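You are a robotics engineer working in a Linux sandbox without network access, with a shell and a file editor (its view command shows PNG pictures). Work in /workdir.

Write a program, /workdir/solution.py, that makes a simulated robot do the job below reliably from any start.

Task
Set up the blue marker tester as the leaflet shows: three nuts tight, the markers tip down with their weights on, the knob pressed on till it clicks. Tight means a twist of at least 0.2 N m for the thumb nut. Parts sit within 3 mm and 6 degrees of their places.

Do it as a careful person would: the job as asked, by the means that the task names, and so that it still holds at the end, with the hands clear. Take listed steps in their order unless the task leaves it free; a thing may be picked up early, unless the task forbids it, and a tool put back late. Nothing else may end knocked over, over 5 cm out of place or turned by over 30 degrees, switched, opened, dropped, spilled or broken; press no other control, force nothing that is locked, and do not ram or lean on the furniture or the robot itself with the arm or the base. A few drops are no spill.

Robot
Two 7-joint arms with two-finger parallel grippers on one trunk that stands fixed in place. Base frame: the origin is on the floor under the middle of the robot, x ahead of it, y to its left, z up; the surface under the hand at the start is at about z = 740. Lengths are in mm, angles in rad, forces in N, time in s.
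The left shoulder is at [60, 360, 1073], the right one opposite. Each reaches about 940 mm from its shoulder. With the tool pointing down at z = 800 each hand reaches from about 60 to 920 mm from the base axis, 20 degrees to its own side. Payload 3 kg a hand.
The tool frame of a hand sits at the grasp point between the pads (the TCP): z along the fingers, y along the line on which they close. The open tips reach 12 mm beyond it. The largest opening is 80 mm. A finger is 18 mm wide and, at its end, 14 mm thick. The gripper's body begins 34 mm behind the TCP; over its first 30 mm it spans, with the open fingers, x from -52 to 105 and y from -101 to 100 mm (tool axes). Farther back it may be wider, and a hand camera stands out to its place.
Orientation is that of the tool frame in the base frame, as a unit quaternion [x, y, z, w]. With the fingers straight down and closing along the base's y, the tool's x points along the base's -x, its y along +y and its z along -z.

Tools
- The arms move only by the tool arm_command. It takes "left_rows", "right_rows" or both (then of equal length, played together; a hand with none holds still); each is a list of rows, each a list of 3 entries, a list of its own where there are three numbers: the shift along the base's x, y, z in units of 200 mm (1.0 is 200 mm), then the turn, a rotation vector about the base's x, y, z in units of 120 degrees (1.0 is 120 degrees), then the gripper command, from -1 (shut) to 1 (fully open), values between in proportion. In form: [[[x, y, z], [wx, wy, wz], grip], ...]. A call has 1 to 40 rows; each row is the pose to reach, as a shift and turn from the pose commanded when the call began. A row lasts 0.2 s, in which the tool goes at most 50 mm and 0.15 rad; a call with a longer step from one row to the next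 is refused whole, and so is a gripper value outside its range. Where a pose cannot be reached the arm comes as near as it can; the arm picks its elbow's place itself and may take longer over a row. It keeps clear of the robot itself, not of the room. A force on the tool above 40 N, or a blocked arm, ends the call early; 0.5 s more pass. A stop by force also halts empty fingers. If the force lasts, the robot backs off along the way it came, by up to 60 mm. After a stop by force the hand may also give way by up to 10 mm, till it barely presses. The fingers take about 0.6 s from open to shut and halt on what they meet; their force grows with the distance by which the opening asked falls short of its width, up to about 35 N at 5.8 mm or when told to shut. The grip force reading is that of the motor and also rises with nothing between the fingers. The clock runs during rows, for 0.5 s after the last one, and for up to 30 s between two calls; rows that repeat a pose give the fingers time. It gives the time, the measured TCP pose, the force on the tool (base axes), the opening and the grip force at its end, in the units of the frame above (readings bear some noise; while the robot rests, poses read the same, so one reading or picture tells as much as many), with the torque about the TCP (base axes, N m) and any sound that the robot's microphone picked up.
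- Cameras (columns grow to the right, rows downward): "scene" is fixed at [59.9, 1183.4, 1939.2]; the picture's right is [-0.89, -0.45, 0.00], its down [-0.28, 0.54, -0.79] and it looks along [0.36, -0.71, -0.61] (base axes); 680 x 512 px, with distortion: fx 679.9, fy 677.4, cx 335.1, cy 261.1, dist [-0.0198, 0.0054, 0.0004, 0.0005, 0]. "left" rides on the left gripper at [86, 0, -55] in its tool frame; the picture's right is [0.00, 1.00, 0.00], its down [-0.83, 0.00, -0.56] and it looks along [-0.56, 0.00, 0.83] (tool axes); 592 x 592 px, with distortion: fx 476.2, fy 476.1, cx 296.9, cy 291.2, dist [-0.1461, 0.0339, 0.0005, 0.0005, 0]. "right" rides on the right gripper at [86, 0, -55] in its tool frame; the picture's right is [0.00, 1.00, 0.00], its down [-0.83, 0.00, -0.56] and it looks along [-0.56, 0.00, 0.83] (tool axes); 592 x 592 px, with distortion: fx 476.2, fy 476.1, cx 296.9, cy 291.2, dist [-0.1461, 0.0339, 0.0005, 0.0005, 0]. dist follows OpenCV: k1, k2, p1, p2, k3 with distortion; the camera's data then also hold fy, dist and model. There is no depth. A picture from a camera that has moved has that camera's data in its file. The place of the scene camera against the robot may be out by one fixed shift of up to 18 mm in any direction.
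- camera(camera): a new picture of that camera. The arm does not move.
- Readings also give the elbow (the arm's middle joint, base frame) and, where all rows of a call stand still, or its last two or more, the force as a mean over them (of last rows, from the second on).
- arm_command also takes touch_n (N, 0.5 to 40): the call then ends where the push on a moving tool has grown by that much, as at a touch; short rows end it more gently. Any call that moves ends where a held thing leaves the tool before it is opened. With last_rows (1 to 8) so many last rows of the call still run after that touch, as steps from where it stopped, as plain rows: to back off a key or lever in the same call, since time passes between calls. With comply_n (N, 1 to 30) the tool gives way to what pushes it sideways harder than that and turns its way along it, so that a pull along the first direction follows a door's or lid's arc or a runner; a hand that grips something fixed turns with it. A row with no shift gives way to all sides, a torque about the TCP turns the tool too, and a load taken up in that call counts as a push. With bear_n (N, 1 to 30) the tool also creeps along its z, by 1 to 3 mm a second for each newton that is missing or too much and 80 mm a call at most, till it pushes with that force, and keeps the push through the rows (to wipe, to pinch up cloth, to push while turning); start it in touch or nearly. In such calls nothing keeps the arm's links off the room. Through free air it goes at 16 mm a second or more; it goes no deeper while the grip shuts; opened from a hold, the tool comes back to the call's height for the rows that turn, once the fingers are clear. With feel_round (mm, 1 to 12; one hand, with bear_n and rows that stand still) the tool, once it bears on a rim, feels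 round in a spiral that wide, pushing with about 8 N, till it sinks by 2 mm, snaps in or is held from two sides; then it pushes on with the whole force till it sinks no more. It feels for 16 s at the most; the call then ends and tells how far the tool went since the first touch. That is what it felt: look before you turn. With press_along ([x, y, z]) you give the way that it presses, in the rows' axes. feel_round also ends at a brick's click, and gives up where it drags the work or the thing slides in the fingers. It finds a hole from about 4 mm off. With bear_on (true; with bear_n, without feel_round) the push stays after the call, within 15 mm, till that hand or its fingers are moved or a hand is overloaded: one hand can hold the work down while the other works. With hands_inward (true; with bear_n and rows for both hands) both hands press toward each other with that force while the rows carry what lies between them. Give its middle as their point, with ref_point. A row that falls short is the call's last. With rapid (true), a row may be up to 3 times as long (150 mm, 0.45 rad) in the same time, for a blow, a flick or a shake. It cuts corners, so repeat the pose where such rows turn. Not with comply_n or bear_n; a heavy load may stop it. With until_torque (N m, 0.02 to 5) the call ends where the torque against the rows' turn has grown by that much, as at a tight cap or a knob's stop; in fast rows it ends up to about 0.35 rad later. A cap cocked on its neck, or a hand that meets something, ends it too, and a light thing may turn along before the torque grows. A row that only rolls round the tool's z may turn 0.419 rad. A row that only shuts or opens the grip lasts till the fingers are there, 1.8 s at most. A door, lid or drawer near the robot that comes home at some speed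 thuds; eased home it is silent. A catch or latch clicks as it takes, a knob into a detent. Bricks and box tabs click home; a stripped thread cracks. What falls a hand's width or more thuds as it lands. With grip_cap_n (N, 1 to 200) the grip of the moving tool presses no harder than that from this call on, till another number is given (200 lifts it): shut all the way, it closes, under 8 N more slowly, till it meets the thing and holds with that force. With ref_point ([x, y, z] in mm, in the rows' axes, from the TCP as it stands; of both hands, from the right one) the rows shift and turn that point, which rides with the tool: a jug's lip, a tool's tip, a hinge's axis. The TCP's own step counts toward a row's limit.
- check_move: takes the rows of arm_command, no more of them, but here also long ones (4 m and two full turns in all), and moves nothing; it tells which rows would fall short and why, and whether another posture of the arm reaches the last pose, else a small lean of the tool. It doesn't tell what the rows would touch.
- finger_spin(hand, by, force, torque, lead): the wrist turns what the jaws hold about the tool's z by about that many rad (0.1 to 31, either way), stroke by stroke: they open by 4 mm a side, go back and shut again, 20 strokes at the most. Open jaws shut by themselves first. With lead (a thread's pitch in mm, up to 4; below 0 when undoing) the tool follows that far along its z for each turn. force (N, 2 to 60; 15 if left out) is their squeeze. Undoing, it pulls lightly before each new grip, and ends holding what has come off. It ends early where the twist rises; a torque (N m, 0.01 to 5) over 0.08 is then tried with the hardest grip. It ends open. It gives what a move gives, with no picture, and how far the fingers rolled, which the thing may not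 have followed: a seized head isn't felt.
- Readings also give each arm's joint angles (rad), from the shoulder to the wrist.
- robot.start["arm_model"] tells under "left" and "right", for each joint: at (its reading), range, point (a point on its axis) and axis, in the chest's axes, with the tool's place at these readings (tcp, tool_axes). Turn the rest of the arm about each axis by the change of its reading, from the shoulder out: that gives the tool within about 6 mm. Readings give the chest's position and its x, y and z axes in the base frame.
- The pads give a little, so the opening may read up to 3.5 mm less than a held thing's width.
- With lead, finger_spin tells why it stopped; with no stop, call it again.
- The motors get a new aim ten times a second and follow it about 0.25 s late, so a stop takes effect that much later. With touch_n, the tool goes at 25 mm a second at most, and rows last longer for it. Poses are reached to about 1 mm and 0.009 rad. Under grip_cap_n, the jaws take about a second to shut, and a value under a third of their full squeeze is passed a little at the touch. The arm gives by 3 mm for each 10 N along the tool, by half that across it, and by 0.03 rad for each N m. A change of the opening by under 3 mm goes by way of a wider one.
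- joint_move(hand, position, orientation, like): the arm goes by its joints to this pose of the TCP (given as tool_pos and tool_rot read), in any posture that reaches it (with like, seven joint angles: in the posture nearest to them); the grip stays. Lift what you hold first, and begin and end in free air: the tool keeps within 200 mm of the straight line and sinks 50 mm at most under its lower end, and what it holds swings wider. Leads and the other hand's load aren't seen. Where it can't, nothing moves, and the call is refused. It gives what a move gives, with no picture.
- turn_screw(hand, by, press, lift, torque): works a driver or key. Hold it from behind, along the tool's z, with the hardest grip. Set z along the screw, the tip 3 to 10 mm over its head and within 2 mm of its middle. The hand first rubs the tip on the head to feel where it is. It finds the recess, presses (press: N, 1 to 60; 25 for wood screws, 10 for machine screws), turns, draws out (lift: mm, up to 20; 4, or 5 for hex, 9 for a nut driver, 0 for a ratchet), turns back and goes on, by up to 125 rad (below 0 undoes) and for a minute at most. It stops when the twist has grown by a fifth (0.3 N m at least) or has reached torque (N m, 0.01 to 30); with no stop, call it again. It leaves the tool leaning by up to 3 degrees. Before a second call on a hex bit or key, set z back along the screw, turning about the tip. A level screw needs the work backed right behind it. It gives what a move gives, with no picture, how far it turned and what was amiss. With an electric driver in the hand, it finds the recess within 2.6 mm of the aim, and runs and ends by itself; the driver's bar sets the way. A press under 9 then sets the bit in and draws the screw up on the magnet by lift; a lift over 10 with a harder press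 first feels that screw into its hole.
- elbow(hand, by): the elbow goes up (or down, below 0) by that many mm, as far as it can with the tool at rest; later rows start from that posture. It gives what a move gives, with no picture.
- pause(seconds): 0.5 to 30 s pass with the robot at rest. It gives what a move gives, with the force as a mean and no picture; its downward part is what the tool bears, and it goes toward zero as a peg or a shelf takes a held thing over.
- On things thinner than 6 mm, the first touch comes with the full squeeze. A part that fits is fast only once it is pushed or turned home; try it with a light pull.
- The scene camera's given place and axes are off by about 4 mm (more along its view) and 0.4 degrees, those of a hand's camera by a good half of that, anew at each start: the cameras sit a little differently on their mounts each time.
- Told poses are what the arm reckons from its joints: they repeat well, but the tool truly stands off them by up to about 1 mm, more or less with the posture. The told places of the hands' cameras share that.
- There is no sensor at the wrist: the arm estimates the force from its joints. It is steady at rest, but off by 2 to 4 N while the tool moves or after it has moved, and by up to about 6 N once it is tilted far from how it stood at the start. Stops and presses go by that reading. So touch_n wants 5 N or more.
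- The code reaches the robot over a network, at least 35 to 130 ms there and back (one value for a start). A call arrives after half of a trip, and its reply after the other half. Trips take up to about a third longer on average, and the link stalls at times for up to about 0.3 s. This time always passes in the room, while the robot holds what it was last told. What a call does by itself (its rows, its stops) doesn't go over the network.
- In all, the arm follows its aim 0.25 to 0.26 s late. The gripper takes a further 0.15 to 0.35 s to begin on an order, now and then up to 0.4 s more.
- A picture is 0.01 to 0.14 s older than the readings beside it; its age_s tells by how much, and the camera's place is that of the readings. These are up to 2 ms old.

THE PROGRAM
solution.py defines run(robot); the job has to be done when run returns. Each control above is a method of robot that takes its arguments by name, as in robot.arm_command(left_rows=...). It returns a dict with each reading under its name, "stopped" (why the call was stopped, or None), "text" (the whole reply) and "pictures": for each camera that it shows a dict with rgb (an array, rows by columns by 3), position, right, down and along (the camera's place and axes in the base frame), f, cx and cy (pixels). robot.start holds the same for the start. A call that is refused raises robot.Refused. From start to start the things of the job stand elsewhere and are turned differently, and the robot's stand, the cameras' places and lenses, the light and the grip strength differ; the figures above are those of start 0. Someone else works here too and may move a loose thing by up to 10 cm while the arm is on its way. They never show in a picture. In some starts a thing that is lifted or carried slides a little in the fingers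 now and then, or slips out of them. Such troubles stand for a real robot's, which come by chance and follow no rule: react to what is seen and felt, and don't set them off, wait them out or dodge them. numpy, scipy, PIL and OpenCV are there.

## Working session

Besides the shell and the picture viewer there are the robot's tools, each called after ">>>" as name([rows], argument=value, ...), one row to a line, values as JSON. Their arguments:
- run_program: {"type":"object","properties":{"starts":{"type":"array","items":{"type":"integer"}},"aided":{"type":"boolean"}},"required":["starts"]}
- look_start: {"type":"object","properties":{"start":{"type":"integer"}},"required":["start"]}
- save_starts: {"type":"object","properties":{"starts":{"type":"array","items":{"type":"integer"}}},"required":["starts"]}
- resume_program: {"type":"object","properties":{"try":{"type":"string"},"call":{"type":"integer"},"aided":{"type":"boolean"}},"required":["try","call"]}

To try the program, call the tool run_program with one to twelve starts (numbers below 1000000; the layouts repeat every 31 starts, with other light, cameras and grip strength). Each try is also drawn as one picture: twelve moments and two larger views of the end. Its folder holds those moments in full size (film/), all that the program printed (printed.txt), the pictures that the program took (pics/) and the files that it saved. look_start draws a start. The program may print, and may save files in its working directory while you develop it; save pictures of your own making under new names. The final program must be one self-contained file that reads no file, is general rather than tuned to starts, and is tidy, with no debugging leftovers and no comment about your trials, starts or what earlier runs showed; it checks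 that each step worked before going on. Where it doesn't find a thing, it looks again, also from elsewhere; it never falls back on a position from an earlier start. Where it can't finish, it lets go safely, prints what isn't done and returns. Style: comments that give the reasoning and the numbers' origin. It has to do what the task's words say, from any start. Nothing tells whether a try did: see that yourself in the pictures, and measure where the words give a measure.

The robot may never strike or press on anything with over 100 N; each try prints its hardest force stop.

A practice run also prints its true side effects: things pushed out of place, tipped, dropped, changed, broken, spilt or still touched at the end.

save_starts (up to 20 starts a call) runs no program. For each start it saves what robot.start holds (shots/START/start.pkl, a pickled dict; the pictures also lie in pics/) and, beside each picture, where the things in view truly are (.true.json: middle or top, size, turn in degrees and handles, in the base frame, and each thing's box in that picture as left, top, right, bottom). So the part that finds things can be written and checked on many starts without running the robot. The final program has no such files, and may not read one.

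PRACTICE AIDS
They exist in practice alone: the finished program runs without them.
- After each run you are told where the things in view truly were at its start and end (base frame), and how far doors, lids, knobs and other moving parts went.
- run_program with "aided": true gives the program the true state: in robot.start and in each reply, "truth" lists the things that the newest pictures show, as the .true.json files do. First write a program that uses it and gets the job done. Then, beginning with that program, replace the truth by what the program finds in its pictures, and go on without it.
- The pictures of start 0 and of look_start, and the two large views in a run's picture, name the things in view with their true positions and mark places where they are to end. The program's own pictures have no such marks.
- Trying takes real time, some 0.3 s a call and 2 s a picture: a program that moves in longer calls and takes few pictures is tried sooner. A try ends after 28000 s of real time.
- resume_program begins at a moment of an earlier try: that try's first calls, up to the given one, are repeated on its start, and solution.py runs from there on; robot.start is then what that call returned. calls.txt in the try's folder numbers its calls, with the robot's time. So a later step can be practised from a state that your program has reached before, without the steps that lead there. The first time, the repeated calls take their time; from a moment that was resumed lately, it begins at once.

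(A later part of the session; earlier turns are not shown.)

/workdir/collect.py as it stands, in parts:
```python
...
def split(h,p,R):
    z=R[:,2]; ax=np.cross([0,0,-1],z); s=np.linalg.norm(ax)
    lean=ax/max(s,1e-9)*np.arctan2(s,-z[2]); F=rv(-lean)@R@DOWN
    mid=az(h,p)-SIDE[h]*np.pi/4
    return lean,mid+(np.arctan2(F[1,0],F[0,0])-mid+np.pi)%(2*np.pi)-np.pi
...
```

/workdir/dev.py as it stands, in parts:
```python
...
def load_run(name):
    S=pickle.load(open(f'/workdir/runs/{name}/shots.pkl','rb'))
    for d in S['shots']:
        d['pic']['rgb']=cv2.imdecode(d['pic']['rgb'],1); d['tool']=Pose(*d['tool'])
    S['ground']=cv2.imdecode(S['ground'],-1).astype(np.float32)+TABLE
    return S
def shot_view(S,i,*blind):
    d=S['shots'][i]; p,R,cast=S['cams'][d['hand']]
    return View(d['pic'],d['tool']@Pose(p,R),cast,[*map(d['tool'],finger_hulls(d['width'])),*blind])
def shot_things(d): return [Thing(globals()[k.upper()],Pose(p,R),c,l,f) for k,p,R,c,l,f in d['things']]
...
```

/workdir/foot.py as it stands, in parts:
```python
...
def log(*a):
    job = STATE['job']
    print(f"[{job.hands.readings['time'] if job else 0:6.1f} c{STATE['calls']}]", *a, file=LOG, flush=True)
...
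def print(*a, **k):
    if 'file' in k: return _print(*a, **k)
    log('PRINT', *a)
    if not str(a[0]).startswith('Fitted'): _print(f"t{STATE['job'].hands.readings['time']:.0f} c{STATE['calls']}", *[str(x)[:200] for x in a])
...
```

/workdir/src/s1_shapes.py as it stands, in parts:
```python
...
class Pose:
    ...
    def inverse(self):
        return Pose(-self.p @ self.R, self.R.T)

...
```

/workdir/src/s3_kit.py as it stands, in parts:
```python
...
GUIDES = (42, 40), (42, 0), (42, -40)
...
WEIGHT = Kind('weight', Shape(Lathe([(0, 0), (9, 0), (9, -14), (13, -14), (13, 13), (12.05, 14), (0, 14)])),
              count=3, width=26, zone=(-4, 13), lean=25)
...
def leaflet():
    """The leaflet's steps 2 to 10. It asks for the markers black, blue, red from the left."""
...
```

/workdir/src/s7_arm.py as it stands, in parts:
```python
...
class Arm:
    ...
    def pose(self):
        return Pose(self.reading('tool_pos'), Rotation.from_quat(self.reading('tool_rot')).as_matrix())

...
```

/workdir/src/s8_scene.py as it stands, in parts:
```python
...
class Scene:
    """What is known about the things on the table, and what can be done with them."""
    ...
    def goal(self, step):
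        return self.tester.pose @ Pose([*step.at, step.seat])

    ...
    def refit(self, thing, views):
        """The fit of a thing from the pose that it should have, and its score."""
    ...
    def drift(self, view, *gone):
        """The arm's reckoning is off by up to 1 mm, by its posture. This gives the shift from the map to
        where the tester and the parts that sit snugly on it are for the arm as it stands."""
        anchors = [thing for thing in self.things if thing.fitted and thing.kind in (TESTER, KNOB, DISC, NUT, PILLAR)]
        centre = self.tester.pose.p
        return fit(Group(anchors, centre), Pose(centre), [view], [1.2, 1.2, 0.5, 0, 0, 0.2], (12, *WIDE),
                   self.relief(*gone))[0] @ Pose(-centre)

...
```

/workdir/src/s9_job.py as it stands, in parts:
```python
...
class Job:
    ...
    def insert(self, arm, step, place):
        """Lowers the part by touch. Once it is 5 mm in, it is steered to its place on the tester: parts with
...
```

View /workdir/v/a.png

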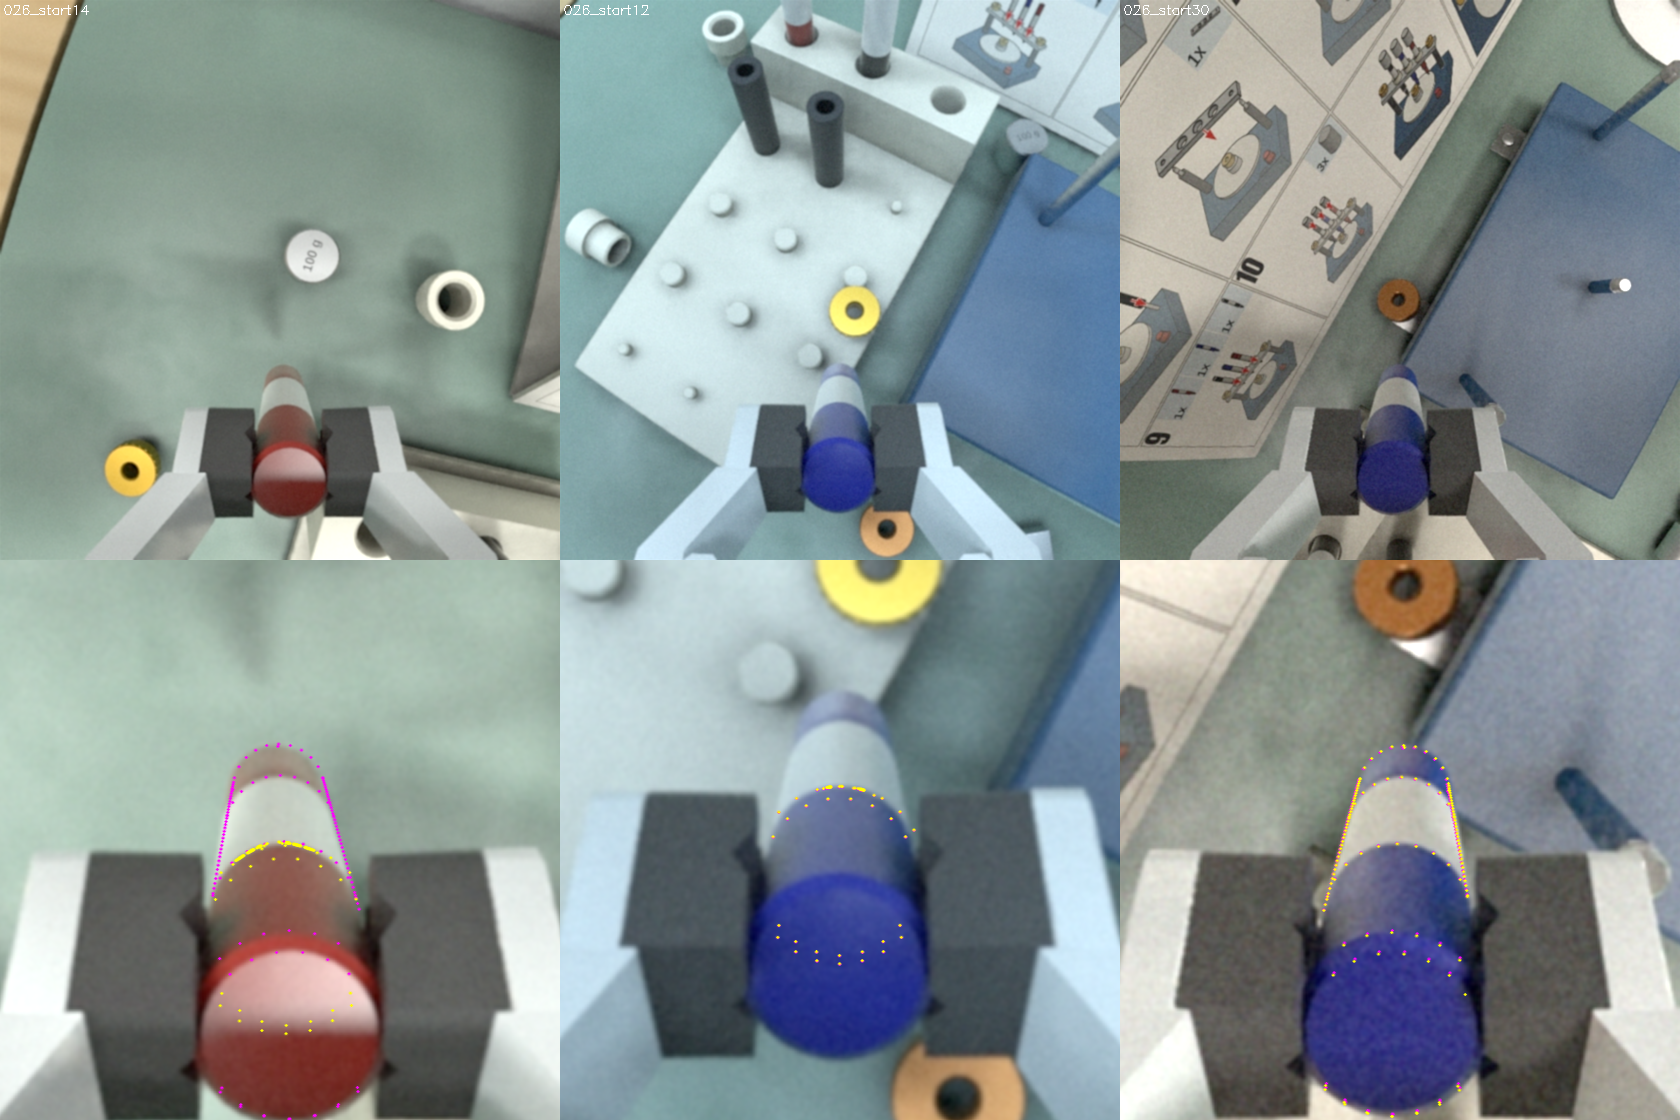

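```bash
cd /workdir && for r in 30 25 21 15; do echo == $r; sed -n '/RAKE/,$p' runs/026_start$r/log.txt | grep -E "RAKE|plan:|examine|look_past|PRINT|stopped|STEP" | sed '/STEP/,$d' | cut -c1-175 | sed 's/([0-9.]*s)//' | head -34; done
```

```text
== 30
[  21.6 c20] PRINT RAKE knob [ 770.5 -323.8  749. ]
[  62.3 c23] examine: marker was [764.2 -24.1 820. ] T1.6 seen [764.3 -23.9 820. ] T1.5 err [0.3 0.1 0. ] trueT1 
[  70.0 c28] plan: [ 757.2 -310.5  868.7] T143.0 -> [ 773.1 -326.4  868.7] T143.0 part to [ 784.7 -338. ] 
[  74.7 c30] look_past_load: held [-35.6  -0.   47.2] load [ 729.9 -254.   890.8] T0.2 err [-0.1  0.   0.8] trueT0 
[  74.7 c30] examine: knob was [ 770.5 -323.8  749. ] T0.0 seen [ 770.3 -322.6  749. ] T0.0 
[  74.7 c30] plan: [ 757.  -309.2  868.6] T143.0 -> [ 780.  -332.2  868.6] T143.0 part to [ 791.5 -343.8] 
[  88.2 c36] look_past_load: held [-35.6  -0.   47.3] load [ 773.5 -312.2  893.4] T0.2 err [ 0.5 -0.2  0.4] trueT0 
[  88.2 c36] examine: knob was [ 791.5 -343.8  749. ] T0.0 seen [ 791.4 -342.8  749. ] T0.0 
[  88.2 c37] look_past_load: held [-35.6  -0.   47.3] load [ 773.5 -312.2  893.4] T0.2 err [0.5 0.8 0.4] trueT0 
[ 105.0 c43] examine: knob was [ 791.4 -342.8  749. ] T0.0 seen [ 791.9 -344.7  749. ] T0.0 
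      . 120.9 c50 r n9 {'touch_n': 8} p[456.5, -263.6, 753.4] F[1.3, 0.7, 0.5] T[-0.14, 0.14, 0.18] w22.3 g26 e1332 stopped in row 9 (right hand): the force on the tool change
[ 125.4 c54] examine: knob was [ 456.4 -263.8  749. ] T0.0 seen [ 456.7 -263.4  749. ] T0.0 
[ 125.4 c54] plan: [ 790.1 -103.5  869.2] T143.0 -> [ 806.3 -131.6  869.2] T143.0 part to [ 815.8 -148.1] 
[ 125.4 c54] PRINT RAKE ring [ 800.8 -122.1  751.1]
[ 130.5 c56] examine: marker was [764.3 -23.9 820. ] T1.5 seen [764.4 -23.7 820. ] T1.3 err [0.4 0.3 0. ] trueT1 
[ 138.2 c61] plan: [ 789.8 -103.1  869.6] T143.0 -> [ 806.1 -131.2  869.6] T143.0 part to [ 815.8 -148.1] 
[ 140.3 c63] look_past_load: held [-35.2   0.1  47.6] load [783.4 -92.1 897. ] T0.3 err [ 0.4 -0.1  1. ] trueT1 
[ 144.0 c65] look_past_load: held [-48.3   0.1  48.4] load [ 692.  -133.   870.4] T13.2 err [-5.   9.  -7.6] trueT1 
[ 144.0 c65] examine: ring was [ 800.8 -122.1  751.1] T25.3 seen [ 800.3 -122.   748.1] T16.9 err [ 0.3  1.  -0.9] trueT18 
[ 144.0 c65] plan: [ 797.3 -116.7  877. ] T130.0 -> [ 813.3 -121.   877. ] T130.0 part to [ 813.8 -125.6] 
[ 156.7 c71] look_past_load: held [-48.4   0.1  48.3] load [776.  -61.1 867.7] T0.1 err [ -4.    6.9 -10.3] trueT14 
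[ 158.6 c73] look_past_load: held [-48.5   0.1  48.3] load [ 816.9 -126.   909.4] T0.3 err [ -3.1   8.  -10.6] trueT13 
[ 158.6 c73] examine: ring was [ 813.8 -125.6  745. ] T0.0 seen [ 800.3 -122.   748.3] T162.4 err [ 0.3  1.  -0.7] trueT18 
[ 158.6 c73] plan: [ 797.4 -116.6  877. ] T129.7 -> [ 813.3 -120.9  877. ] T129.7 part to [ 813.9 -125.6] 
[ 168.7 c79] look_past_load: held [-48.5   0.1  48.3] load [ 816.1 -126.3  909.9] T0.1 err [ -3.9   7.7 -10.1] trueT14 
[ 169.8 c81] look_past_load: held [-48.5   0.1  48.3] load [ 816.2 -125.9  908.5] T0.2 err [ -3.8   7.1 -10.5] trueT14 
[ 169.8 c81] examine: ring was [ 813.9 -125.6  745. ] T180.0 seen None 
[ 169.8 c81] PRINT Looking again: the ring is not where it was.
[ 169.8 c82] look_past_load: held [-48.5   0.1  48.3] load [ 816.2 -125.9  908.5] T0.2 err [ -3.8   7.1 -10.5] trueT14 
      . 174.6 c84 r n13 {'touch_n': 8} p[761.6, -19.5, 919.9] F[-2.1, -1.9, -2.9] T[-0.14, -0.39, 0.44] w14.7 g26 e1146 stopped in row 7 (right hand): the force on the tool ch
[ 174.6 c84] PRINT Looking again: the place meant for the marker is taken.
[ 174.6 c85] look_past_load: held [-48.2   0.1  48.5] load [764.8 -23.8 851.7] T1.2 err [ -3.2   8.2 -10.3] trueT13 
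      . 178.8 c87 r n13 {'touch_n': 8} p[761.6, -20.2, 919.7] F[-2.5, -2.1, -1.8] T[-0.07, -0.43, 0.31] w14.7 g26 e1146 stopped in row 7 (right hand): the force on the tool ch
[ 178.8 c87] PRINT Looking again: the place meant for the marker is taken.
== 25
[ 134.3 c62] PRINT RAKE nut [897.3  79.7 747.5]
[ 145.1 c65] examine: marker was [818.5  16.3 820. ] T1.4 seen [818.4  16.  820. ] T1.5 err [0.4 0.  0. ] trueT1 
[ 153.4 c70] plan: [897.2  79.7 872.1] T143.0 -> [838.9 138.  872.1] T143.0 part to [840.7 136.2] 
[ 157.1 c72] look_past_load: held [-35.1   0.   47.2] load [837.2 165.4 876.4] T0.4 err [ 0.2 -0.6  0.4] trueT0 
[ 157.1 c72] examine: nut was [897.3  79.7 747.5] T0.0 seen [897.3  78.5 747.5] T0.0 err [ 0.3 -0.5  0.5] trueT0 
[ 157.1 c72] plan: [897.   78.3 871.8] T143.1 -> [838.7 136.7 871.8] T143.1 part to [840.7 135.1] 
[ 169.9 c78] look_past_load: held [-34.9   0.   47.2] load [807.8 125.5 833. ] T0.5 err [-0.2 -0.5  1. ] trueT0 
[ 172.0 c80] look_past_load: held [-34.8  -0.   47.1] load [715.7   5.5 853.5] T0.1 err [-0.3 -1.5  1.5] trueT0 
[ 172.0 c80] examine: nut was [840.7 135.1 747.5] T0.0 seen [839.1 136.  747.5] T0.0 err [ 0.1 -1.   0.5] trueT0 
[ 172.0 c81] look_past_load: held [-34.7  -0.   47. ] load [715.8   5.5 853.6] T0.1 err [-0.2 -1.5  1.6] trueT0 
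[ 186.9 c87] examine: nut was [839.1 136.  747.5] T0.0 seen [839.1 136.7 747.5] T0.0 err [ 0.1 -0.3  0.5] trueT0 
      . 202.8 c94 l n9 {'touch_n': 8} p[488.6, 103.0, 756.1] F[0.1, 0.0, 0.4] T[-0.02, 0.09, 0.02] w25.7 g28 e1294 stopped in row 9 (left hand): the force on the tool changed 
[ 207.9 c98] examine: nut was [488.6 103.3 747.5] T0.0 seen [488.5 103.5 747.5] T0.0 err [-0.5 -0.5  0.5] trueT0 
[ 207.9 c98] plan: [ 863.9 -282.3  867.8] T143.0 -> [ 863.9 -314.8  867.8] T143.0 part to [ 863.9 -333.1] 
[ 207.9 c98] PRINT RAKE weight [ 863.9 -303.1  752.4]
[ 221.8 c101] examine: marker was [820.3 -76.8 820. ] T1.4 seen [820.5 -76.5 820. ] T1.1 err [0.5 0.5 0. ] trueT1 
[ 230.1 c106] plan: [ 864.1 -282.6  867.7] T143.0 -> [ 864.1 -315.1  867.7] T143.0 part to [ 863.9 -333.1] 
[ 233.6 c108] look_past_load: held [-48.8   0.   48.2] load [ 841.4 -264.   829. ] T12.2 err [-4.6  9.  -9. ] trueT0 
[ 233.6 c108] examine: weight was [ 863.9 -303.1  752.4] T89.6 seen [ 863.8 -302.7  753. ] T90.0 err [0.8 0.3 0. ] trueT90 
[ 233.6 c108] plan: [ 861.4 -277.6  877.9] T130.5 -> [ 861.4 -310.1  877.9] T130.5 part to [ 863.8 -332.7] 
      . 239.6 c110 r n9 {'touch_n': 8} p[861.3, -276.9, 887.5] F[2.4, -1.2, 3.5] T[0.47, 0.28, -0.12] w14.8 g28 e1177 stopped in row 9 (right hand): the force on the tool chan
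[ 243.5 c113] look_past_load: held [-48.9   0.   48.1] load [ 826.7 -238.   877. ] T0.4 err [ -3.3   7.  -11. ] trueT12 
[ 243.5 c113] examine: weight was [ 863.8 -302.7  753. ] T90.0 seen [ 865.5 -302.5  753. ] T90.0 err [ 2.5  0.5 -0. ] trueT90 
[ 243.5 c113] plan: [ 868.4 -278.1  877.9] T130.4 -> [ 860.  -309.5  877.9] T130.4 part to [ 857.7 -331.5] 
[ 255.5 c119] look_past_load: held [-52.6   0.1  51.5] load [ 820.8 -267.   870.9] T0.3 err [ -4.2   7.  -16.1] trueT12 
[ 257.9 c121] look_past_load: held [-52.5   0.   51.5] load [ 736.7 -320.4  855. ] T0.4 err [ -3.3   6.6 -16. ] trueT13 
[ 257.9 c121] examine: weight was [ 857.7 -331.5  753. ] T90.0 seen [ 866.3 -306.1  753. ] T90.0 err [-0.7 -2.1  0. ] trueT89 
[ 257.9 c121] plan: [ 866.7 -284.9  882.9] T130.4 -> [ 858.2 -316.3  882.9] T130.4 part to [ 858.5 -335.1] 
[ 273.5 c127] look_past_load: held [-52.5   0.   51.5] load [ 816.4 -221.1  854.6] T0.1 err [ -7.6   1.9 -16.4] trueT12 
[ 278.6 c129] look_past_load: held [-52.5   0.   51.5] load [ 765.9 -413.6  855. ] T0.3 err [ -7.1   2.4 -16. ] trueT13 
[ 278.6 c129] examine: weight was [ 858.5 -335.1  753. ] T90.0 seen None 
[ 278.6 c129] PRINT Looking again: the weight is not where it was.
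[ 278.6 c130] look_past_load: held [-52.5   0.   51.5] load [ 765.9 -413.6  855. ] T0.3 err [ -6.1   2.4 -16. ] trueT13 
      . 287.3 c132 r n13 {'touch_n': 8} p[816.8, -73.0, 920.1] F[2.2, -3.7, 1.1] T[0.42, 0.06, 0.01] w14.8 g28 e1122 stopped in row 8 (right hand): the force on the tool chang
== 21
[ 107.9 c48] PRINT RAKE weight [ 799.3 -213.   753. ]
[ 119.0 c51] examine: marker was [769.3 -28.7 820. ] T1.2 seen [770.6 -27.7 820. ] T0.9 err [ 0.6 -0.7  0. ] trueT1 
[ 127.0 c56] plan: [ 789.2 -195.5  868.7] T143.0 -> [ 805.5 -223.7  868.7] T143.0 part to [ 814.3 -239. ] 
[ 129.5 c58] look_past_load: held [-36.   -0.   46.9] load [ 781.3 -181.9  898.2] T0.2 err [ 0.3 -0.9  0.2] trueT0 
[ 129.5 c58] examine: weight was [ 799.3 -213.   753. ] T90.0 seen [ 800.8 -213.3  753. ] T92.2 err [ 0.8 -1.3 -0. ] trueT90 
[ 129.5 c58] plan: [ 790.5 -195.8  868.2] T143.0 -> [ 801.8 -215.2  868.2] T143.0 part to [ 810.8 -230.6] 
[ 141.1 c64] look_past_load: held [-36.  -0.  47.] load [ 792.9 -200.   838.4] T0.1 err [-0.1 -0.   0.4] trueT0 
[ 144.2 c66] look_past_load: held [-35.9  -0.   46.8] load [ 653.  -142.   857.2] T0.3 err [-0.  -0.   0.2] trueT0 
[ 144.2 c66] examine: weight was [ 810.8 -230.6  753. ] T90.0 seen [ 812.2 -225.1  753. ] T90.0 err [ 0.2 -0.1 -0. ] trueT90 
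[ 144.2 c66] plan: [ 812.7 -204.7  868.5] T143.1 -> [ 812.7 -237.2  868.5] T143.1 part to [ 812.2 -255.1] 
[ 156.5 c72] look_past_load: held [-35.9  -0.   46.8] load [ 787.5 -229.6  898.3] T0.5 err [ 0.5 -0.6  0.3] trueT1 
[ 159.5 c74] look_past_load: held [-35.8  -0.   46.6] load [768.2 -79.8 858.3] T0.2 err [0.2 0.2 0.3] trueT0 
[ 159.5 c74] examine: weight was [ 812.2 -255.1  753. ] T90.0 seen [ 813.  -257.1  753. ] T90.0 err [ 1.  -0.1 -0. ] trueT90 
[ 159.5 c74] plan: [ 813.5 -236.8  868.3] T143.1 -> [ 813.5 -269.3  868.3] T143.1 part to [ 813.  -287.1] 
[ 172.4 c80] look_past_load: held [-35.8  -0.1  46.7] load [ 787.8 -261.7  899. ] T0.2 err [-0.2  0.3  1. ] trueT0 
[ 172.4 c80] examine: weight was [ 813.  -287.1  753. ] T90.0 seen [ 811.3 -288.5  753. ] T92.7 err [ 0.3 -0.5 -0. ] trueT90 
[ 172.4 c80] plan: [ 817.  -268.6  867.8] T142.8 -> [ 808.5 -300.   867.8] T142.8 part to [ 803.6 -317.5] 
[ 184.1 c86] look_past_load: held [-35.9  -0.1  46.7] load [ 777.3 -291.6  898.5] T0.3 err [ 0.3 -0.6  0.5] trueT0 
[ 187.0 c88] look_past_load: held [-35.9  -0.1  46.7] load [ 760.1 -141.4  857.7] T0.3 err [ 0.1 -0.4  0.7] trueT0 
[ 187.0 c88] examine: weight was [ 803.6 -317.5  753. ] T90.0 seen [ 803.6 -319.2  753. ] T90.0 err [ 0.6 -0.2 -0. ] trueT90 
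[ 187.0 c88] plan: [ 814.3 -301.4  868.6] T142.8 -> [ 798.1 -329.6  868.6] T142.8 part to [ 788.6 -345.2] 
[ 200.8 c94] look_past_load: held [-35.9  -0.1  46.7] load [ 763.  -319.1  838.6] T0.2 err [-0.  -0.1  0.6] trueT0 
[ 205.4 c96] look_past_load: held [-36.   -0.1  46.7] load [ 745.  -169.4  856.8] T0.4 err [ 0.  -0.4  0.8] trueT0 
[ 205.4 c96] examine: weight was [ 788.6 -345.2  753. ] T90.0 seen [ 787.8 -346.   753. ] T90.0 err [ 0.8 -0.   0. ] trueT90 
[ 205.4 c96] plan: [ 806.1 -335.8  868.6] T142.7 -> [ 778.  -352.1  868.6] T142.7 part to [ 761.9 -361. ] 
[ 219.8 c102] look_past_load: held [-36.   -0.1  46.8] load [ 736.1 -333.7  838.6] T0.3 err [0.1 0.3 0.6] trueT0 
[ 221.8 c104] look_past_load: held [-36.   -0.1  46.6] load [ 586.8 -316.7  856.8] T0.5 err [-0.2  0.3  0.8] trueT0 
[ 221.8 c104] examine: weight was [ 761.9 -361.   753. ] T90.0 seen [ 762.3 -363.8  753. ] T90.0 err [-0.7  0.2 -0. ] trueT90 
[ 221.8 c105] look_past_load: held [-35.9  -0.1  46.5] load [ 586.8 -316.8  856.9] T0.5 err [-0.2  0.2  0.9] trueT0 
[ 240.8 c111] examine: weight was [ 762.3 -363.8  753. ] T90.0 seen [ 760.8 -365.2  753. ] T90.0 err [-2.2 -1.2 -0. ] trueT90 
      . 255.3 c118 r n9 {'touch_n': 8} p[446.2, -227.9, 754.2] F[-1.2, 1.0, 1.9] T[-0.17, -0.14, 0.17] w25.2 g40 e1328 stopped in row 9 (right hand): the force on the tool cha
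[ 261.7 c124] examine: weight was [ 448.4 -224.1  753. ] T90.0 seen [ 452.  -224.8  753. ] T90.0 err [-1.  -0.8 -0. ] trueT90 
== 15
[ 129.2 c63] PRINT RAKE ring [800.3  70.  748.6]
[ 158.1 c66] examine: marker was [780.  160.5 820. ] T1.3 seen [779.5 161.2 820. ] T1.9 err [-0.5  0.2 -0. ] trueT1 
[ 166.0 c71] plan: [800.3  69.9 869. ] T143.0 -> [814.5  61.6 869. ] T143.0 part to [812.4  63. ] 
[ 168.8 c73] look_past_load: held [-38.5   0.1  52.2] load [781.8  40.3 887.7] T0.6 err [-0.2  0.3  1.7] trueT0 
[ 170.6 c75] look_past_load: held [-38.5   0.   52.2] load [676.8  52.6 868.4] T0.5 err [-0.2  0.6  1.4] trueT0 
[ 170.6 c75] examine: ring was [800.3  70.  748.6] T163.6 seen [800.3  72.3 748.9] T164.8 err [0.3 1.3 0.9] trueT15 
[ 170.6 c75] plan: [800.2  72.1 874.9] T143.4 -> [814.5  63.9 874.9] T143.4 part to [812.4  65.3] 
[ 182.2 c81] look_past_load: held [-38.5   0.1  52.2] load [795.1  36.  884.6] T0.3 err [0.1 0.  1.6] trueT0 
[ 185.6 c83] look_past_load: held [-38.5   0.   52.3] load [671.3  12.4 857.6] T0.3 err [0.3 0.4 1.6] trueT1 
[ 185.6 c83] examine: ring was [812.4  65.3 745. ] T180.0 seen [813.2  64.1 745. ] T180.0 err [0.2 1.1 0. ] trueT0 
[ 185.6 c83] plan: [813.   63.9 874.4] T143.4 -> [813.  -18.6 874.4] T143.4 part to [813.2 -15.9] 
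[ 200.9 c89] look_past_load: held [-38.5   0.   52.2] load [783.5 -33.4 885.4] T0.1 err [0.5 0.6 2.4] trueT0 
[ 204.1 c91] look_past_load: held [-38.4   0.   52.1] load [664.1   9.3 856.5] T0.4 err [0.1 0.3 1.5] trueT0 
[ 204.1 c91] examine: ring was [813.2 -15.9 745. ] T180.0 seen [813.9 -16.7 745. ] T180.0 err [0.9 1.3 0. ] trueT0 
[ 204.1 c91] plan: [813.9 -16.7 874.2] T143.7 -> [813.9 -99.2 874.2] T143.7 part to [813.9 -96.7] 
[ 219.7 c97] look_past_load: held [-38.2   0.   51.9] load [780.6 -96.7 885.5] T0.3 err [0.6 0.3 1.5] trueT1 
[ 221.8 c99] look_past_load: held [-38.2   0.   51.9] load [ 660.7 -189.9  845.1] T0.1 err [0.7 0.1 2.1] trueT0 
[ 221.8 c99] examine: ring was [813.9 -96.7 745. ] T180.0 seen [813.1 -98.2 745. ] T180.0 err [ 1.1 -0.2  0. ] trueT0 
[ 221.8 c99] plan: [813.  -98.2 873.9] T143.6 -> [ 771.8 -169.6  873.9] T143.6 part to [ 773.1 -167.4] 
[ 234.5 c105] look_past_load: held [-38.1   0.   51.8] load [ 740.4 -158.5  824.6] T0.0 err [0.4 0.5 1.6] trueT0 
[ 234.5 c105] examine: ring was [ 773.1 -167.4  745. ] T180.0 seen [ 772.6 -168.3  745. ] T180.0 err [ 0.6  0.7 -0. ] trueT0 
[ 234.5 c106] look_past_load: held [-38.1   0.   51.8] load [ 740.4 -158.5  824.7] T0.0 err [0.4 0.5 1.7] trueT0 
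      . 245.8 c108 l n13 {'touch_n': 8} p[780.1, 158.6, 888.0] F[1.5, -1.3, 1.3] T[0.03, 0.12, 0.17] w14.3 g32 e1172 stopped in row 13 (left hand): the force on the tool chang
[ 258.4 c113] examine: ring was [ 772.6 -168.3  745. ] T180.0 seen [ 771.7 -168.9  745. ] T180.0 err [-0.3  0.1 -0. ] trueT0 
      . 271.2 c119 r n24  p[480.3, 1.3, 799.9] F[-1.0, 0.5, 2.8] T[-0.21, -0.12, 0.08] w0.0 g25 e1277 stopped in row 22 (right hand): the held thing left the tool; the command
[ 271.2 c119] PRINT Looking again: the ring slipped out of the right hand.
[ 298.2 c140] plan: [611.9 -31.2 868.6] T143.0 -> [595.6  -3.  868.6] T143.0 part to [586.1  13.5] 
[ 298.2 c140] PRINT RAKE ring [601.1 -12.5 753.7]
[ 340.6 c145] examine: marker was [780.2 159.1 820. ] T3.9 seen [779.6 160.2 820. ] T4.1 err [-0.4  0.2 -0. ] trueT4 
[ 348.9 c150] plan: [611.7 -31.  869. ] T143.0 -> [595.5  -2.8 869. ] T143.0 part to [586.1  13.5] 
[ 354.2 c152] look_past_load: held [-35.1  -0.   47.5] load [583.5  17.8 839. ] T0.3 err [ 0.5 -0.2  1. ] trueT0 
[ 354.2 c152] examine: ring was [601.1 -12.5 753.7] T90.0 seen [601.4 -11.3 753.7] T90.0 err [0.4 0.7 0.7] trueT90 
[ 354.2 c152] plan: [612.  -29.6 868.6] T143.2 -> [595.8  -1.5 868.6] T143.2 part to [586.4  14.7] 
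[ 371.1 c158] look_past_load: held [-34.8  -0.1  47.3] load [569.5  45.3 839.4] T0.5 err [0.5 0.3 1.4] trueT0 
```

```bash
cd /workdir && for r in 15 24 9 21; do echo == $r; grep -E "TAKE|slipped|left the tool" -h runs/026_start$r/log.txt | grep -B2 -E "slipped" | cut -c1-200; done; echo; grep -B12 -A3 "bush is not where" runs/026_start3/log.txt | cut -c1-190; echo;  grep -B9 "weight is not where" runs/026_start9/log.txt | cut -c1-190
```

```text
== 15
[  90.0 c34] TAKE bar [501.1 -68.3 745. ] T0.0 right price 2.2 pitch 0 at [0.  0.  8.8] open 50 pick [501.1 -68.3 753.8] lean 0 yaw 356 place [472.  -72.  753.8] lean 0 yaw 360
      . 103.6 c42 r n2  p[471.7, -72.5, 782.3] F[-0.3, 1.0, 1.3] T[-0.19, 0.13, 0.02] w0.0 g25 e1324 stopped in row 2 (right hand): the held thing left the tool; the commanded pose is now the measured
[ 103.6 c42] PRINT Looking again: the bar slipped out of the right hand.
--
[ 248.5 c110] TAKE ring [ 772.6 -168.3  745. ] T180.0 right price 2.7 pitch 0 at [0.  0.  8.8] open 42 pick [ 772.6 -168.3  753.8] lean 0 yaw 345 place [480.    0.  753.8] lean 0 yaw 90
      . 271.2 c119 r n24  p[480.3, 1.3, 799.9] F[-1.0, 0.5, 2.8] T[-0.21, -0.12, 0.08] w0.0 g25 e1277 stopped in row 22 (right hand): the held thing left the tool; the commanded pose is now the measur
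[ 271.2 c119] PRINT Looking again: the ring slipped out of the right hand.
== 24
[  83.5 c34] TAKE knob [ 473.5 -214.8  749. ] T0.0 right price 1.0 pitch 0 at [0.  0.  4.8] open 36 pick [ 473.5 -214.8  753.8] lean 0 yaw 68 place [ 641.9 -172.1  793.8] lean 0 yaw 60
[ 103.5 c49] TAKE ring [802.3 223.1 745. ] T180.0 left price 3.0 pitch -6 at [0.  0.  9.7] open 42 pick [802.3 223.1 754.7] lean 6 yaw 270 place [699.8 -90.1 794.7] lean 6 yaw 278
[ 118.0 c57] PRINT Looking again: the ring slipped out of the left hand.
--
[ 372.5 c157] TAKE pillar [719.8 120.2 785. ] T0.1 left price 3.6 pitch 10 at [ 0.   0.  28.4] open 32 pick [719.8 120.3 813.4] lean 10 yaw 195 place [741.8  -2.1 843.4] lean 10 yaw 270
      . 390.7 c165 l n18  p[732.3, 48.4, 922.4] F[-0.4, -1.0, -0.6] T[0.1, -0.07, 0.12] w0.0 g29 e1216 stopped in row 11 (left hand): the held thing left the tool; the commanded pose is now the measur
[ 390.7 c165] PRINT Looking again: the pillar slipped out of the left hand.
== 9
[ 137.0 c64] TAKE ring [ 488.3 -159.6  745. ] T0.0 left price 2.5 pitch 0 at [0.  0.  8.8] open 42 pick [ 488.3 -159.6  753.8] lean 0 yaw 263 place [700.  -89.3 793.8] lean 0 yaw 278
      . 154.3 c73 l n12  p[697.3, -89.3, 859.2] F[1.2, -0.6, -1.3] T[0.13, 0.13, -0.12] w0.0 g32 e1164 stopped in row 10 (left hand): the held thing left the tool; the commanded pose is now the measur
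[ 154.3 c73] PRINT Looking again: the ring slipped out of the left hand.
== 21
[1249.2 c574] TAKE weight [ 488.4 -232.1  754. ] T0.0 right price 1.0 pitch 0 at [0.  0.  4.8] open 40 pick [ 488.4 -232.1  758.8] lean 0 yaw 60 place [ 741.2 -230.9  932.8] lean 0 yaw 53
      . 1274.4 c583 r n15  p[657.8, -230.9, 916.8] F[-0.1, 2.4, 0.3] T[-0.27, -0.14, -0.13] w0.0 g30 e1293 stopped in row 9 (right hand): the held thing left the tool; the commanded pose is now the me
[1274.4 c583] PRINT Looking again: the weight slipped out of the right hand.

[ 730.1 c285] picture: #50 (0.0s)
[ 730.1 c285] refit: nut [ 742.2 -177.9  867.3] T0.7 score 0.69 (0.0s)
[ 730.1 c285] examine: nut was [ 741.8 -178.3  867.5] T0.0 seen [ 742.2 -177.9  867.3] T0.7 (no truth) (0.1s)
[ 730.1 c285] PRINT Fitted the right nut.
[ 730.1 c285] STEP the left bush
[ 730.1 c285] TAKE bush [754.3 256.  755. ] T0.0 left price 1.1 pitch -3 at [ 0.   0.  15.5] open 42 pick [754.3 256.  770.5] lean 3 yaw 308 place [742.1 -50.3 874.5] lean 3 yaw 300
      . 739.5 c286 r n23  p[399.4, -480.0, 1060.1] F[-0.4, -1.2, 0.1] T[0.17, 0.05, 0.0] w36.8 g0 e1379  
      . 743.8 c287 l n18  p[751.7, 259.4, 819.6] F[0.4, -2.3, 1.7] T[0.23, 0.12, 0.07] w41.8 g0 e1239  
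[ 743.8 c288] picture: #51 (0.0s)
      . 745.2 c289 l n3  p[804.4, 271.5, 825.0] F[-0.9, -2.5, 2.0] T[0.19, -0.06, -0.04] w41.8 g0 e1191  
[ 745.2 c290] picture: #52 (0.0s)
[ 745.2 c290] examine: bush was [754.3 256.  755. ] T0.0 seen None (0.5s)
[ 745.2 c290] PRINT Looking again: the bush is not where it was.
      . 750.0 c291 l n19  p[400.5, 479.9, 1059.9] F[-0.3, -2.5, 1.9] T[0.22, 0.01, 0.0] w41.8 g0 e1383  
      . 752.8 c292 l n11  p[469.8, 259.6, 1060.8] F[0.9, -2.9, 2.0] T[0.13, -0.02, -0.18] w80.0 g0 e1398  
[ 752.8 c293] picture: #53 (0.0s)

[ 985.5 c436] TAKE weight [857.9 173.2 754. ] T0.0 left price 3.1 pitch -10 at [ 0.   0.  10.2] open 40 pick [857.9 173.2 764.2] lean 10 yaw 338 place [742.  -89.3 938.2] lean 10 yaw 308
      . 989.5 c437 r n14  p[399.8, -479.7, 1059.7] F[0.6, 0.4, -0.3] T[0.06, 0.17, -0.17] w36.5 g0 e1379  
      . 993.9 c438 l n15  p[857.9, 173.7, 832.4] F[0.5, -0.5, -1.4] T[-0.03, -0.04, -0.04] w39.6 g0 e1134  
[ 993.9 c439] picture: #85 (0.0s)
[ 993.9 c439] examine: weight was [857.9 173.2 754. ] T0.0 seen [858.6 172.5 754. ] T0.0 err [ 0.6 -0.5  0. ] trueT0 (0.2s)
      . 995.8 c440 l n5  p[858.1, 172.2, 791.9] F[1.0, 1.3, -1.8] T[-0.16, 0.09, -0.15] w39.6 g0 e1103  
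      . 997.0 c441 l n2  p[858.7, 172.7, 793.3] F[0.2, 0.7, -1.5] T[-0.12, -0.02, -0.17] w39.6 g0 e1105  
      . 999.2 c442 l n8 {'touch_n': 8} p[858.8, 172.4, 764.0] F[-0.4, 1.4, -0.3] T[-0.05, -0.06, -0.11] w39.6 g0 e1077  
      . 1000.4 c443 l n1  p[858.7, 172.5, 763.8] F[-0.5, 1.3, -0.5] T[-0.06, -0.1, -0.1] w0.0 g33 e1077  
[1000.4 c443] PRINT Looking again: the weight is not where it was.
```

```bash
cd /workdir && export OMP_NUM_THREADS=1 && cat > /tmp/w3.py <<'EOF'
import sys; sys.path.insert(0,'/workdir')
from dev import *
import re
def rounds(run):
    S=load_run(run); L=open(f'/workdir/runs/{run}/log.txt').read().split('\n'); out=[]
    for k,l in enumerate(L):
        if 'drift:' in l and 'refit: weight' in L[k+1] and 'picture' in L[k-1] and 'drift' in L[k-3]:
            j=int(re.search(r'#(\d+)',L[k-1]).group(1)); out.append(j)
    return S,out
def scene_of(S,j):
    sc=Scene(); sc.things=shot_things(S['shots'][j]); sc.ground=S['ground']; sc.tester=sc.things[0]; return sc
def true_offs(d,name,G):
    out=[]
    for g in G:
        c=[np.array(t['centre'][:2])-g for t in d['truth'] if name in t['name'] and np.linalg.norm(np.array(t['centre'][:2])-g)<10 and t['centre'][2]>840]
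        out.append(c[0] if c else np.full(2,np.nan))
    return np.array(out)
if __name__=='__main__':
  E=[]
  for run in sys.argv[1:]:
    S,js=rounds(run); steps=leaflet()
    for j in js[:6]:
        sc=scene_of(S,j); views=[shot_view(S,i) for i in (j-1,j)]
        for v in views: v.camera=sc.drift(v).inverse()@v.camera
        T=np.round(sc.tester.pose.p[:2]/10)*10; G=[T+g for g in GUIDES]
        tw=true_offs(S['shots'][j],'load weight',G); tb=true_offs(S['shots'][j],'guide bush',G)
        tw2=true_offs(S['shots'][j-1],'load weight',G); tw=np.where(np.isnan(tw),tw2,tw)
        row=[]
        for st,t,b in zip(steps[-3:],tw,tb):
            g=sc.goal(st); w=min((x for x in sc.things if x.kind is WEIGHT),key=lambda x:np.linalg.norm(x.pose.p-g.p))
            seen,score=sc.refit(w,views); off=seen.p-g.p; E.append(off[:2]-t)
            row.append(f'{off[0]:+.1f} {off[1]:+.1f} {off[2]:+.1f} s{score:.2f} ({t[0]:+.0f} {t[1]:+.0f} b{b[0]:+.0f} {b[1]:+.0f})')
        print(run[9:],j,' | '.join(row))
    print('   tester err',sc.tester.pose.p-[*T,780],'yaw',round(sc.tester.pose.yaw,2),'eyes',[(v.eye-g.p).round() for v in views])
  E=np.array(E); print(np.nanmean(E,0),np.nanstd(E,0))
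EOF
python /tmp/w3.py 026_start{21,3,1,0,15,24}
```

```text
21 136 -2.1 +1.5 +0.1 s0.61 (-2 +2 b-1 +0) | -2.3 -3.1 +0.1 s0.68 (-2 -3 b+0 -1) | -2.5 -1.8 +0.3 s0.71 (-2 -2 b+0 +0)
21 140 -2.4 +1.3 +0.3 s0.64 (-2 +2 b-1 +0) | -2.5 +2.2 +0.2 s0.57 (-2 +2 b+0 +0) | +0.1 -2.8 +0.2 s0.65 (+0 -3 b+1 -1)
21 145 +1.0 +2.4 +0.1 s0.68 (+1 +3 b+0 +0) | -2.4 +1.4 +0.2 s0.68 (-3 +1 b+0 +0) | -2.5 +0.6 +0.3 s0.70 (-3 +0 b+0 +0)
21 148 +0.8 +2.5 +0.3 s0.62 (+1 +3 b+0 +0) | -2.1 +1.8 +0.2 s0.66 (-2 +2 b+0 +0) | -2.7 +0.6 +0.3 s0.67 (-3 +0 b-1 +0)
21 152 +0.8 +2.9 -0.1 s0.70 (+1 +3 b+0 +0) | -2.3 +2.1 +0.1 s0.70 (-2 +2 b+0 +0) | -1.7 -1.8 +0.4 s0.70 (-2 -2 b+0 -1)
   tester err [-0.8  -0.95 -0.  ] yaw 0.02 eyes [array([106., 101., 142.]), array([-90.,  42., 118.])]
3 100 +2.4 -2.5 +0.1 s0.62 (+3 -2 b+0 -1) | -1.5 -3.9 +0.2 s0.68 (-2 -4 b+0 -1) | +2.6 -4.5 +0.2 s0.65 (+3 -5 b+0 -1)
3 105 -0.7 +1.3 +0.2 s0.64 (-1 +2 b+0 +0) | -0.8 -3.7 +0.1 s0.62 (-1 -4 b+0 -1) | +2.4 -2.9 +0.1 s0.65 (+3 -3 b+1 -1)
3 109 -0.9 +1.1 +0.4 s0.66 (-1 +2 b+0 +0) | -1.5 +0.1 +0.4 s0.63 (-1 +0 b+0 +0) | -1.5 +0.8 +0.3 s0.64 (-1 +1 b+0 +0)
   tester err [-0.   -0.18 -0.  ] yaw -0.13 eyes [array([ 66.,  -8., 124.]), array([-115.,   37.,  151.])]
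1 96 +3.4 -1.7 +0.3 s0.64 (+4 -2 b+1 +0) | -2.3 +2.1 +0.3 s0.69 (-2 +2 b+0 +1) | +2.7 -0.9 +0.2 s0.68 (+3 -1 b+0 +0)
1 101 +0.1 +2.4 +0.3 s0.65 (+0 +2 b+0 +1) | -2.7 +0.3 +0.4 s0.64 (-3 +0 b+0 +0) | +1.4 +2.0 +0.3 s0.65 (+2 +2 b+0 +1)
   tester err [-0.69 -0.81 -0.  ] yaw -0.02 eyes [array([103., 104., 141.]), array([-86.,  38., 117.])]
0 85 +1.5 -2.7 -0.4 s0.70 (+1 -3 b+1 -1) | +3.5 +0.3 -0.4 s0.67 (+4 +0 b+1 +0) | -1.7 +1.7 -0.4 s0.72 (-2 +2 b+0 +0)
0 89 -1.0 -2.5 -0.3 s0.57 (-1 -3 b+0 -1) | -0.8 -2.0 -0.2 s0.66 (-1 -2 b+0 +0) | -2.1 +1.7 -0.3 s0.68 (-2 +1 b+0 +0)
0 93 +3.0 +0.1 -0.6 s0.69 (+3 +0 b+1 +0) | -0.8 -2.1 -0.5 s0.72 (-1 -2 b+0 +0) | -2.8 -1.3 -0.5 s0.61 (-3 -1 b+0 -1)
0 97 -0.9 -2.7 -0.6 s0.64 (-1 -3 b+0 -1) | -1.0 -2.3 -0.6 s0.68 (-1 -2 b+0 -1) | +1.6 +0.2 -0.7 s0.67 (+2 +0 b+1 +0)
0 100 -0.0 +0.9 -0.5 s0.59 (+0 +1 b+0 +0) | -1.0 -2.1 -0.5 s0.63 (-1 -2 b+0 -1) | +1.5 +1.1 -0.5 s0.64 (+2 +1 b+1 +0)
   tester err [-0.18 -0.85 -0.  ] yaw -0.01 eyes [array([ 88.,  38., 119.]), array([-106.,  103.,  143.])]
15 125 -2.1 -2.8 +0.7 s0.59 (-2 -3 b+0 +0) | +2.4 -2.6 +0.7 s0.68 (+2 -3 b+1 -1) | -0.8 +2.4 +0.8 s0.70 (-1 +2 b+0 +0)
15 129 -0.4 -3.1 +1.0 s0.55 (-1 -3 b+0 -1) | +0.1 -2.7 +0.6 s0.57 (+0 -3 b+0 -1) | -1.0 +2.2 +0.8 s0.61 (-1 +2 b+0 +0)
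15 132 -2.5 -0.9 +0.9 s0.63 (-3 -1 b+0 +0) | +0.0 -2.9 +1.1 s0.61 (+0 -3 b+0 -1) | -1.1 +2.5 +1.4 s0.65 (-1 +2 b+0 +0)
15 136 -2.5 -1.0 +0.9 s0.65 (-3 -1 b+0 +0) | -0.3 +1.8 +0.9 s0.65 (+0 +2 b+0 +1) | +0.2 -1.6 +0.9 s0.65 (+0 -2 b+0 +0)
   tester err [-0.26 -0.69 -0.  ] yaw 0.08 eyes [array([ 90.,  39., 117.]), array([-85.,  -8., 109.])]
24 117 -1.8 -0.6 -0.5 s0.53 (-2 -1 b+0 +0) | +0.8 -2.5 -0.3 s0.54 (+1 -2 b+1 +0) | +1.1 -3.5 -0.3 s0.50 (+1 -4 b+1 +0)
24 120 -2.1 -0.8 +0.0 s0.65 (-2 -1 b+0 +0) | +0.7 -2.7 -0.1 s0.64 (+1 -2 b+1 +0) | -0.3 -2.2 +0.9 s0.28 (+0 -4 b+1 +0)
24 123 -2.0 -1.0 +0.1 s0.65 (-2 -1 b+0 +0) | -1.3 -2.7 -0.0 s0.58 (-1 -2 b+0 +0) | -0.4 -3.9 -0.0 s0.62 (+0 -4 b+1 +0)
24 127 -2.3 -1.1 -0.1 s0.50 (-2 +0 b+0 +0) | +1.6 -2.2 -0.3 s0.52 (+2 -2 b+1 +0) | +0.2 +0.9 +1.1 s0.08 (+1 -3 b+1 +0)
24 141 -2.0 -0.6 -0.2 s0.62 (-2 +0 b+0 +0) | +1.8 -2.1 -0.4 s0.62 (+2 -2 b+1 +0) | +0.8 -3.0 -0.3 s0.63 (+1 -3 b+1 +0)
24 145 -2.1 -0.7 -0.3 s0.60 (-2 +0 b+0 +0) | -1.4 -2.5 -0.3 s0.51 (-1 -2 b+0 +0) | +0.4 -3.5 -0.2 s0.56 (+0 -3 b+0 +0)
   tester err [-0.18 -0.1  -0.  ] yaw 0.04 eyes [array([113.,  39., 153.]), array([-84., -22., 160.])]
[-0.07  0.06] [0.33 0.62]
```

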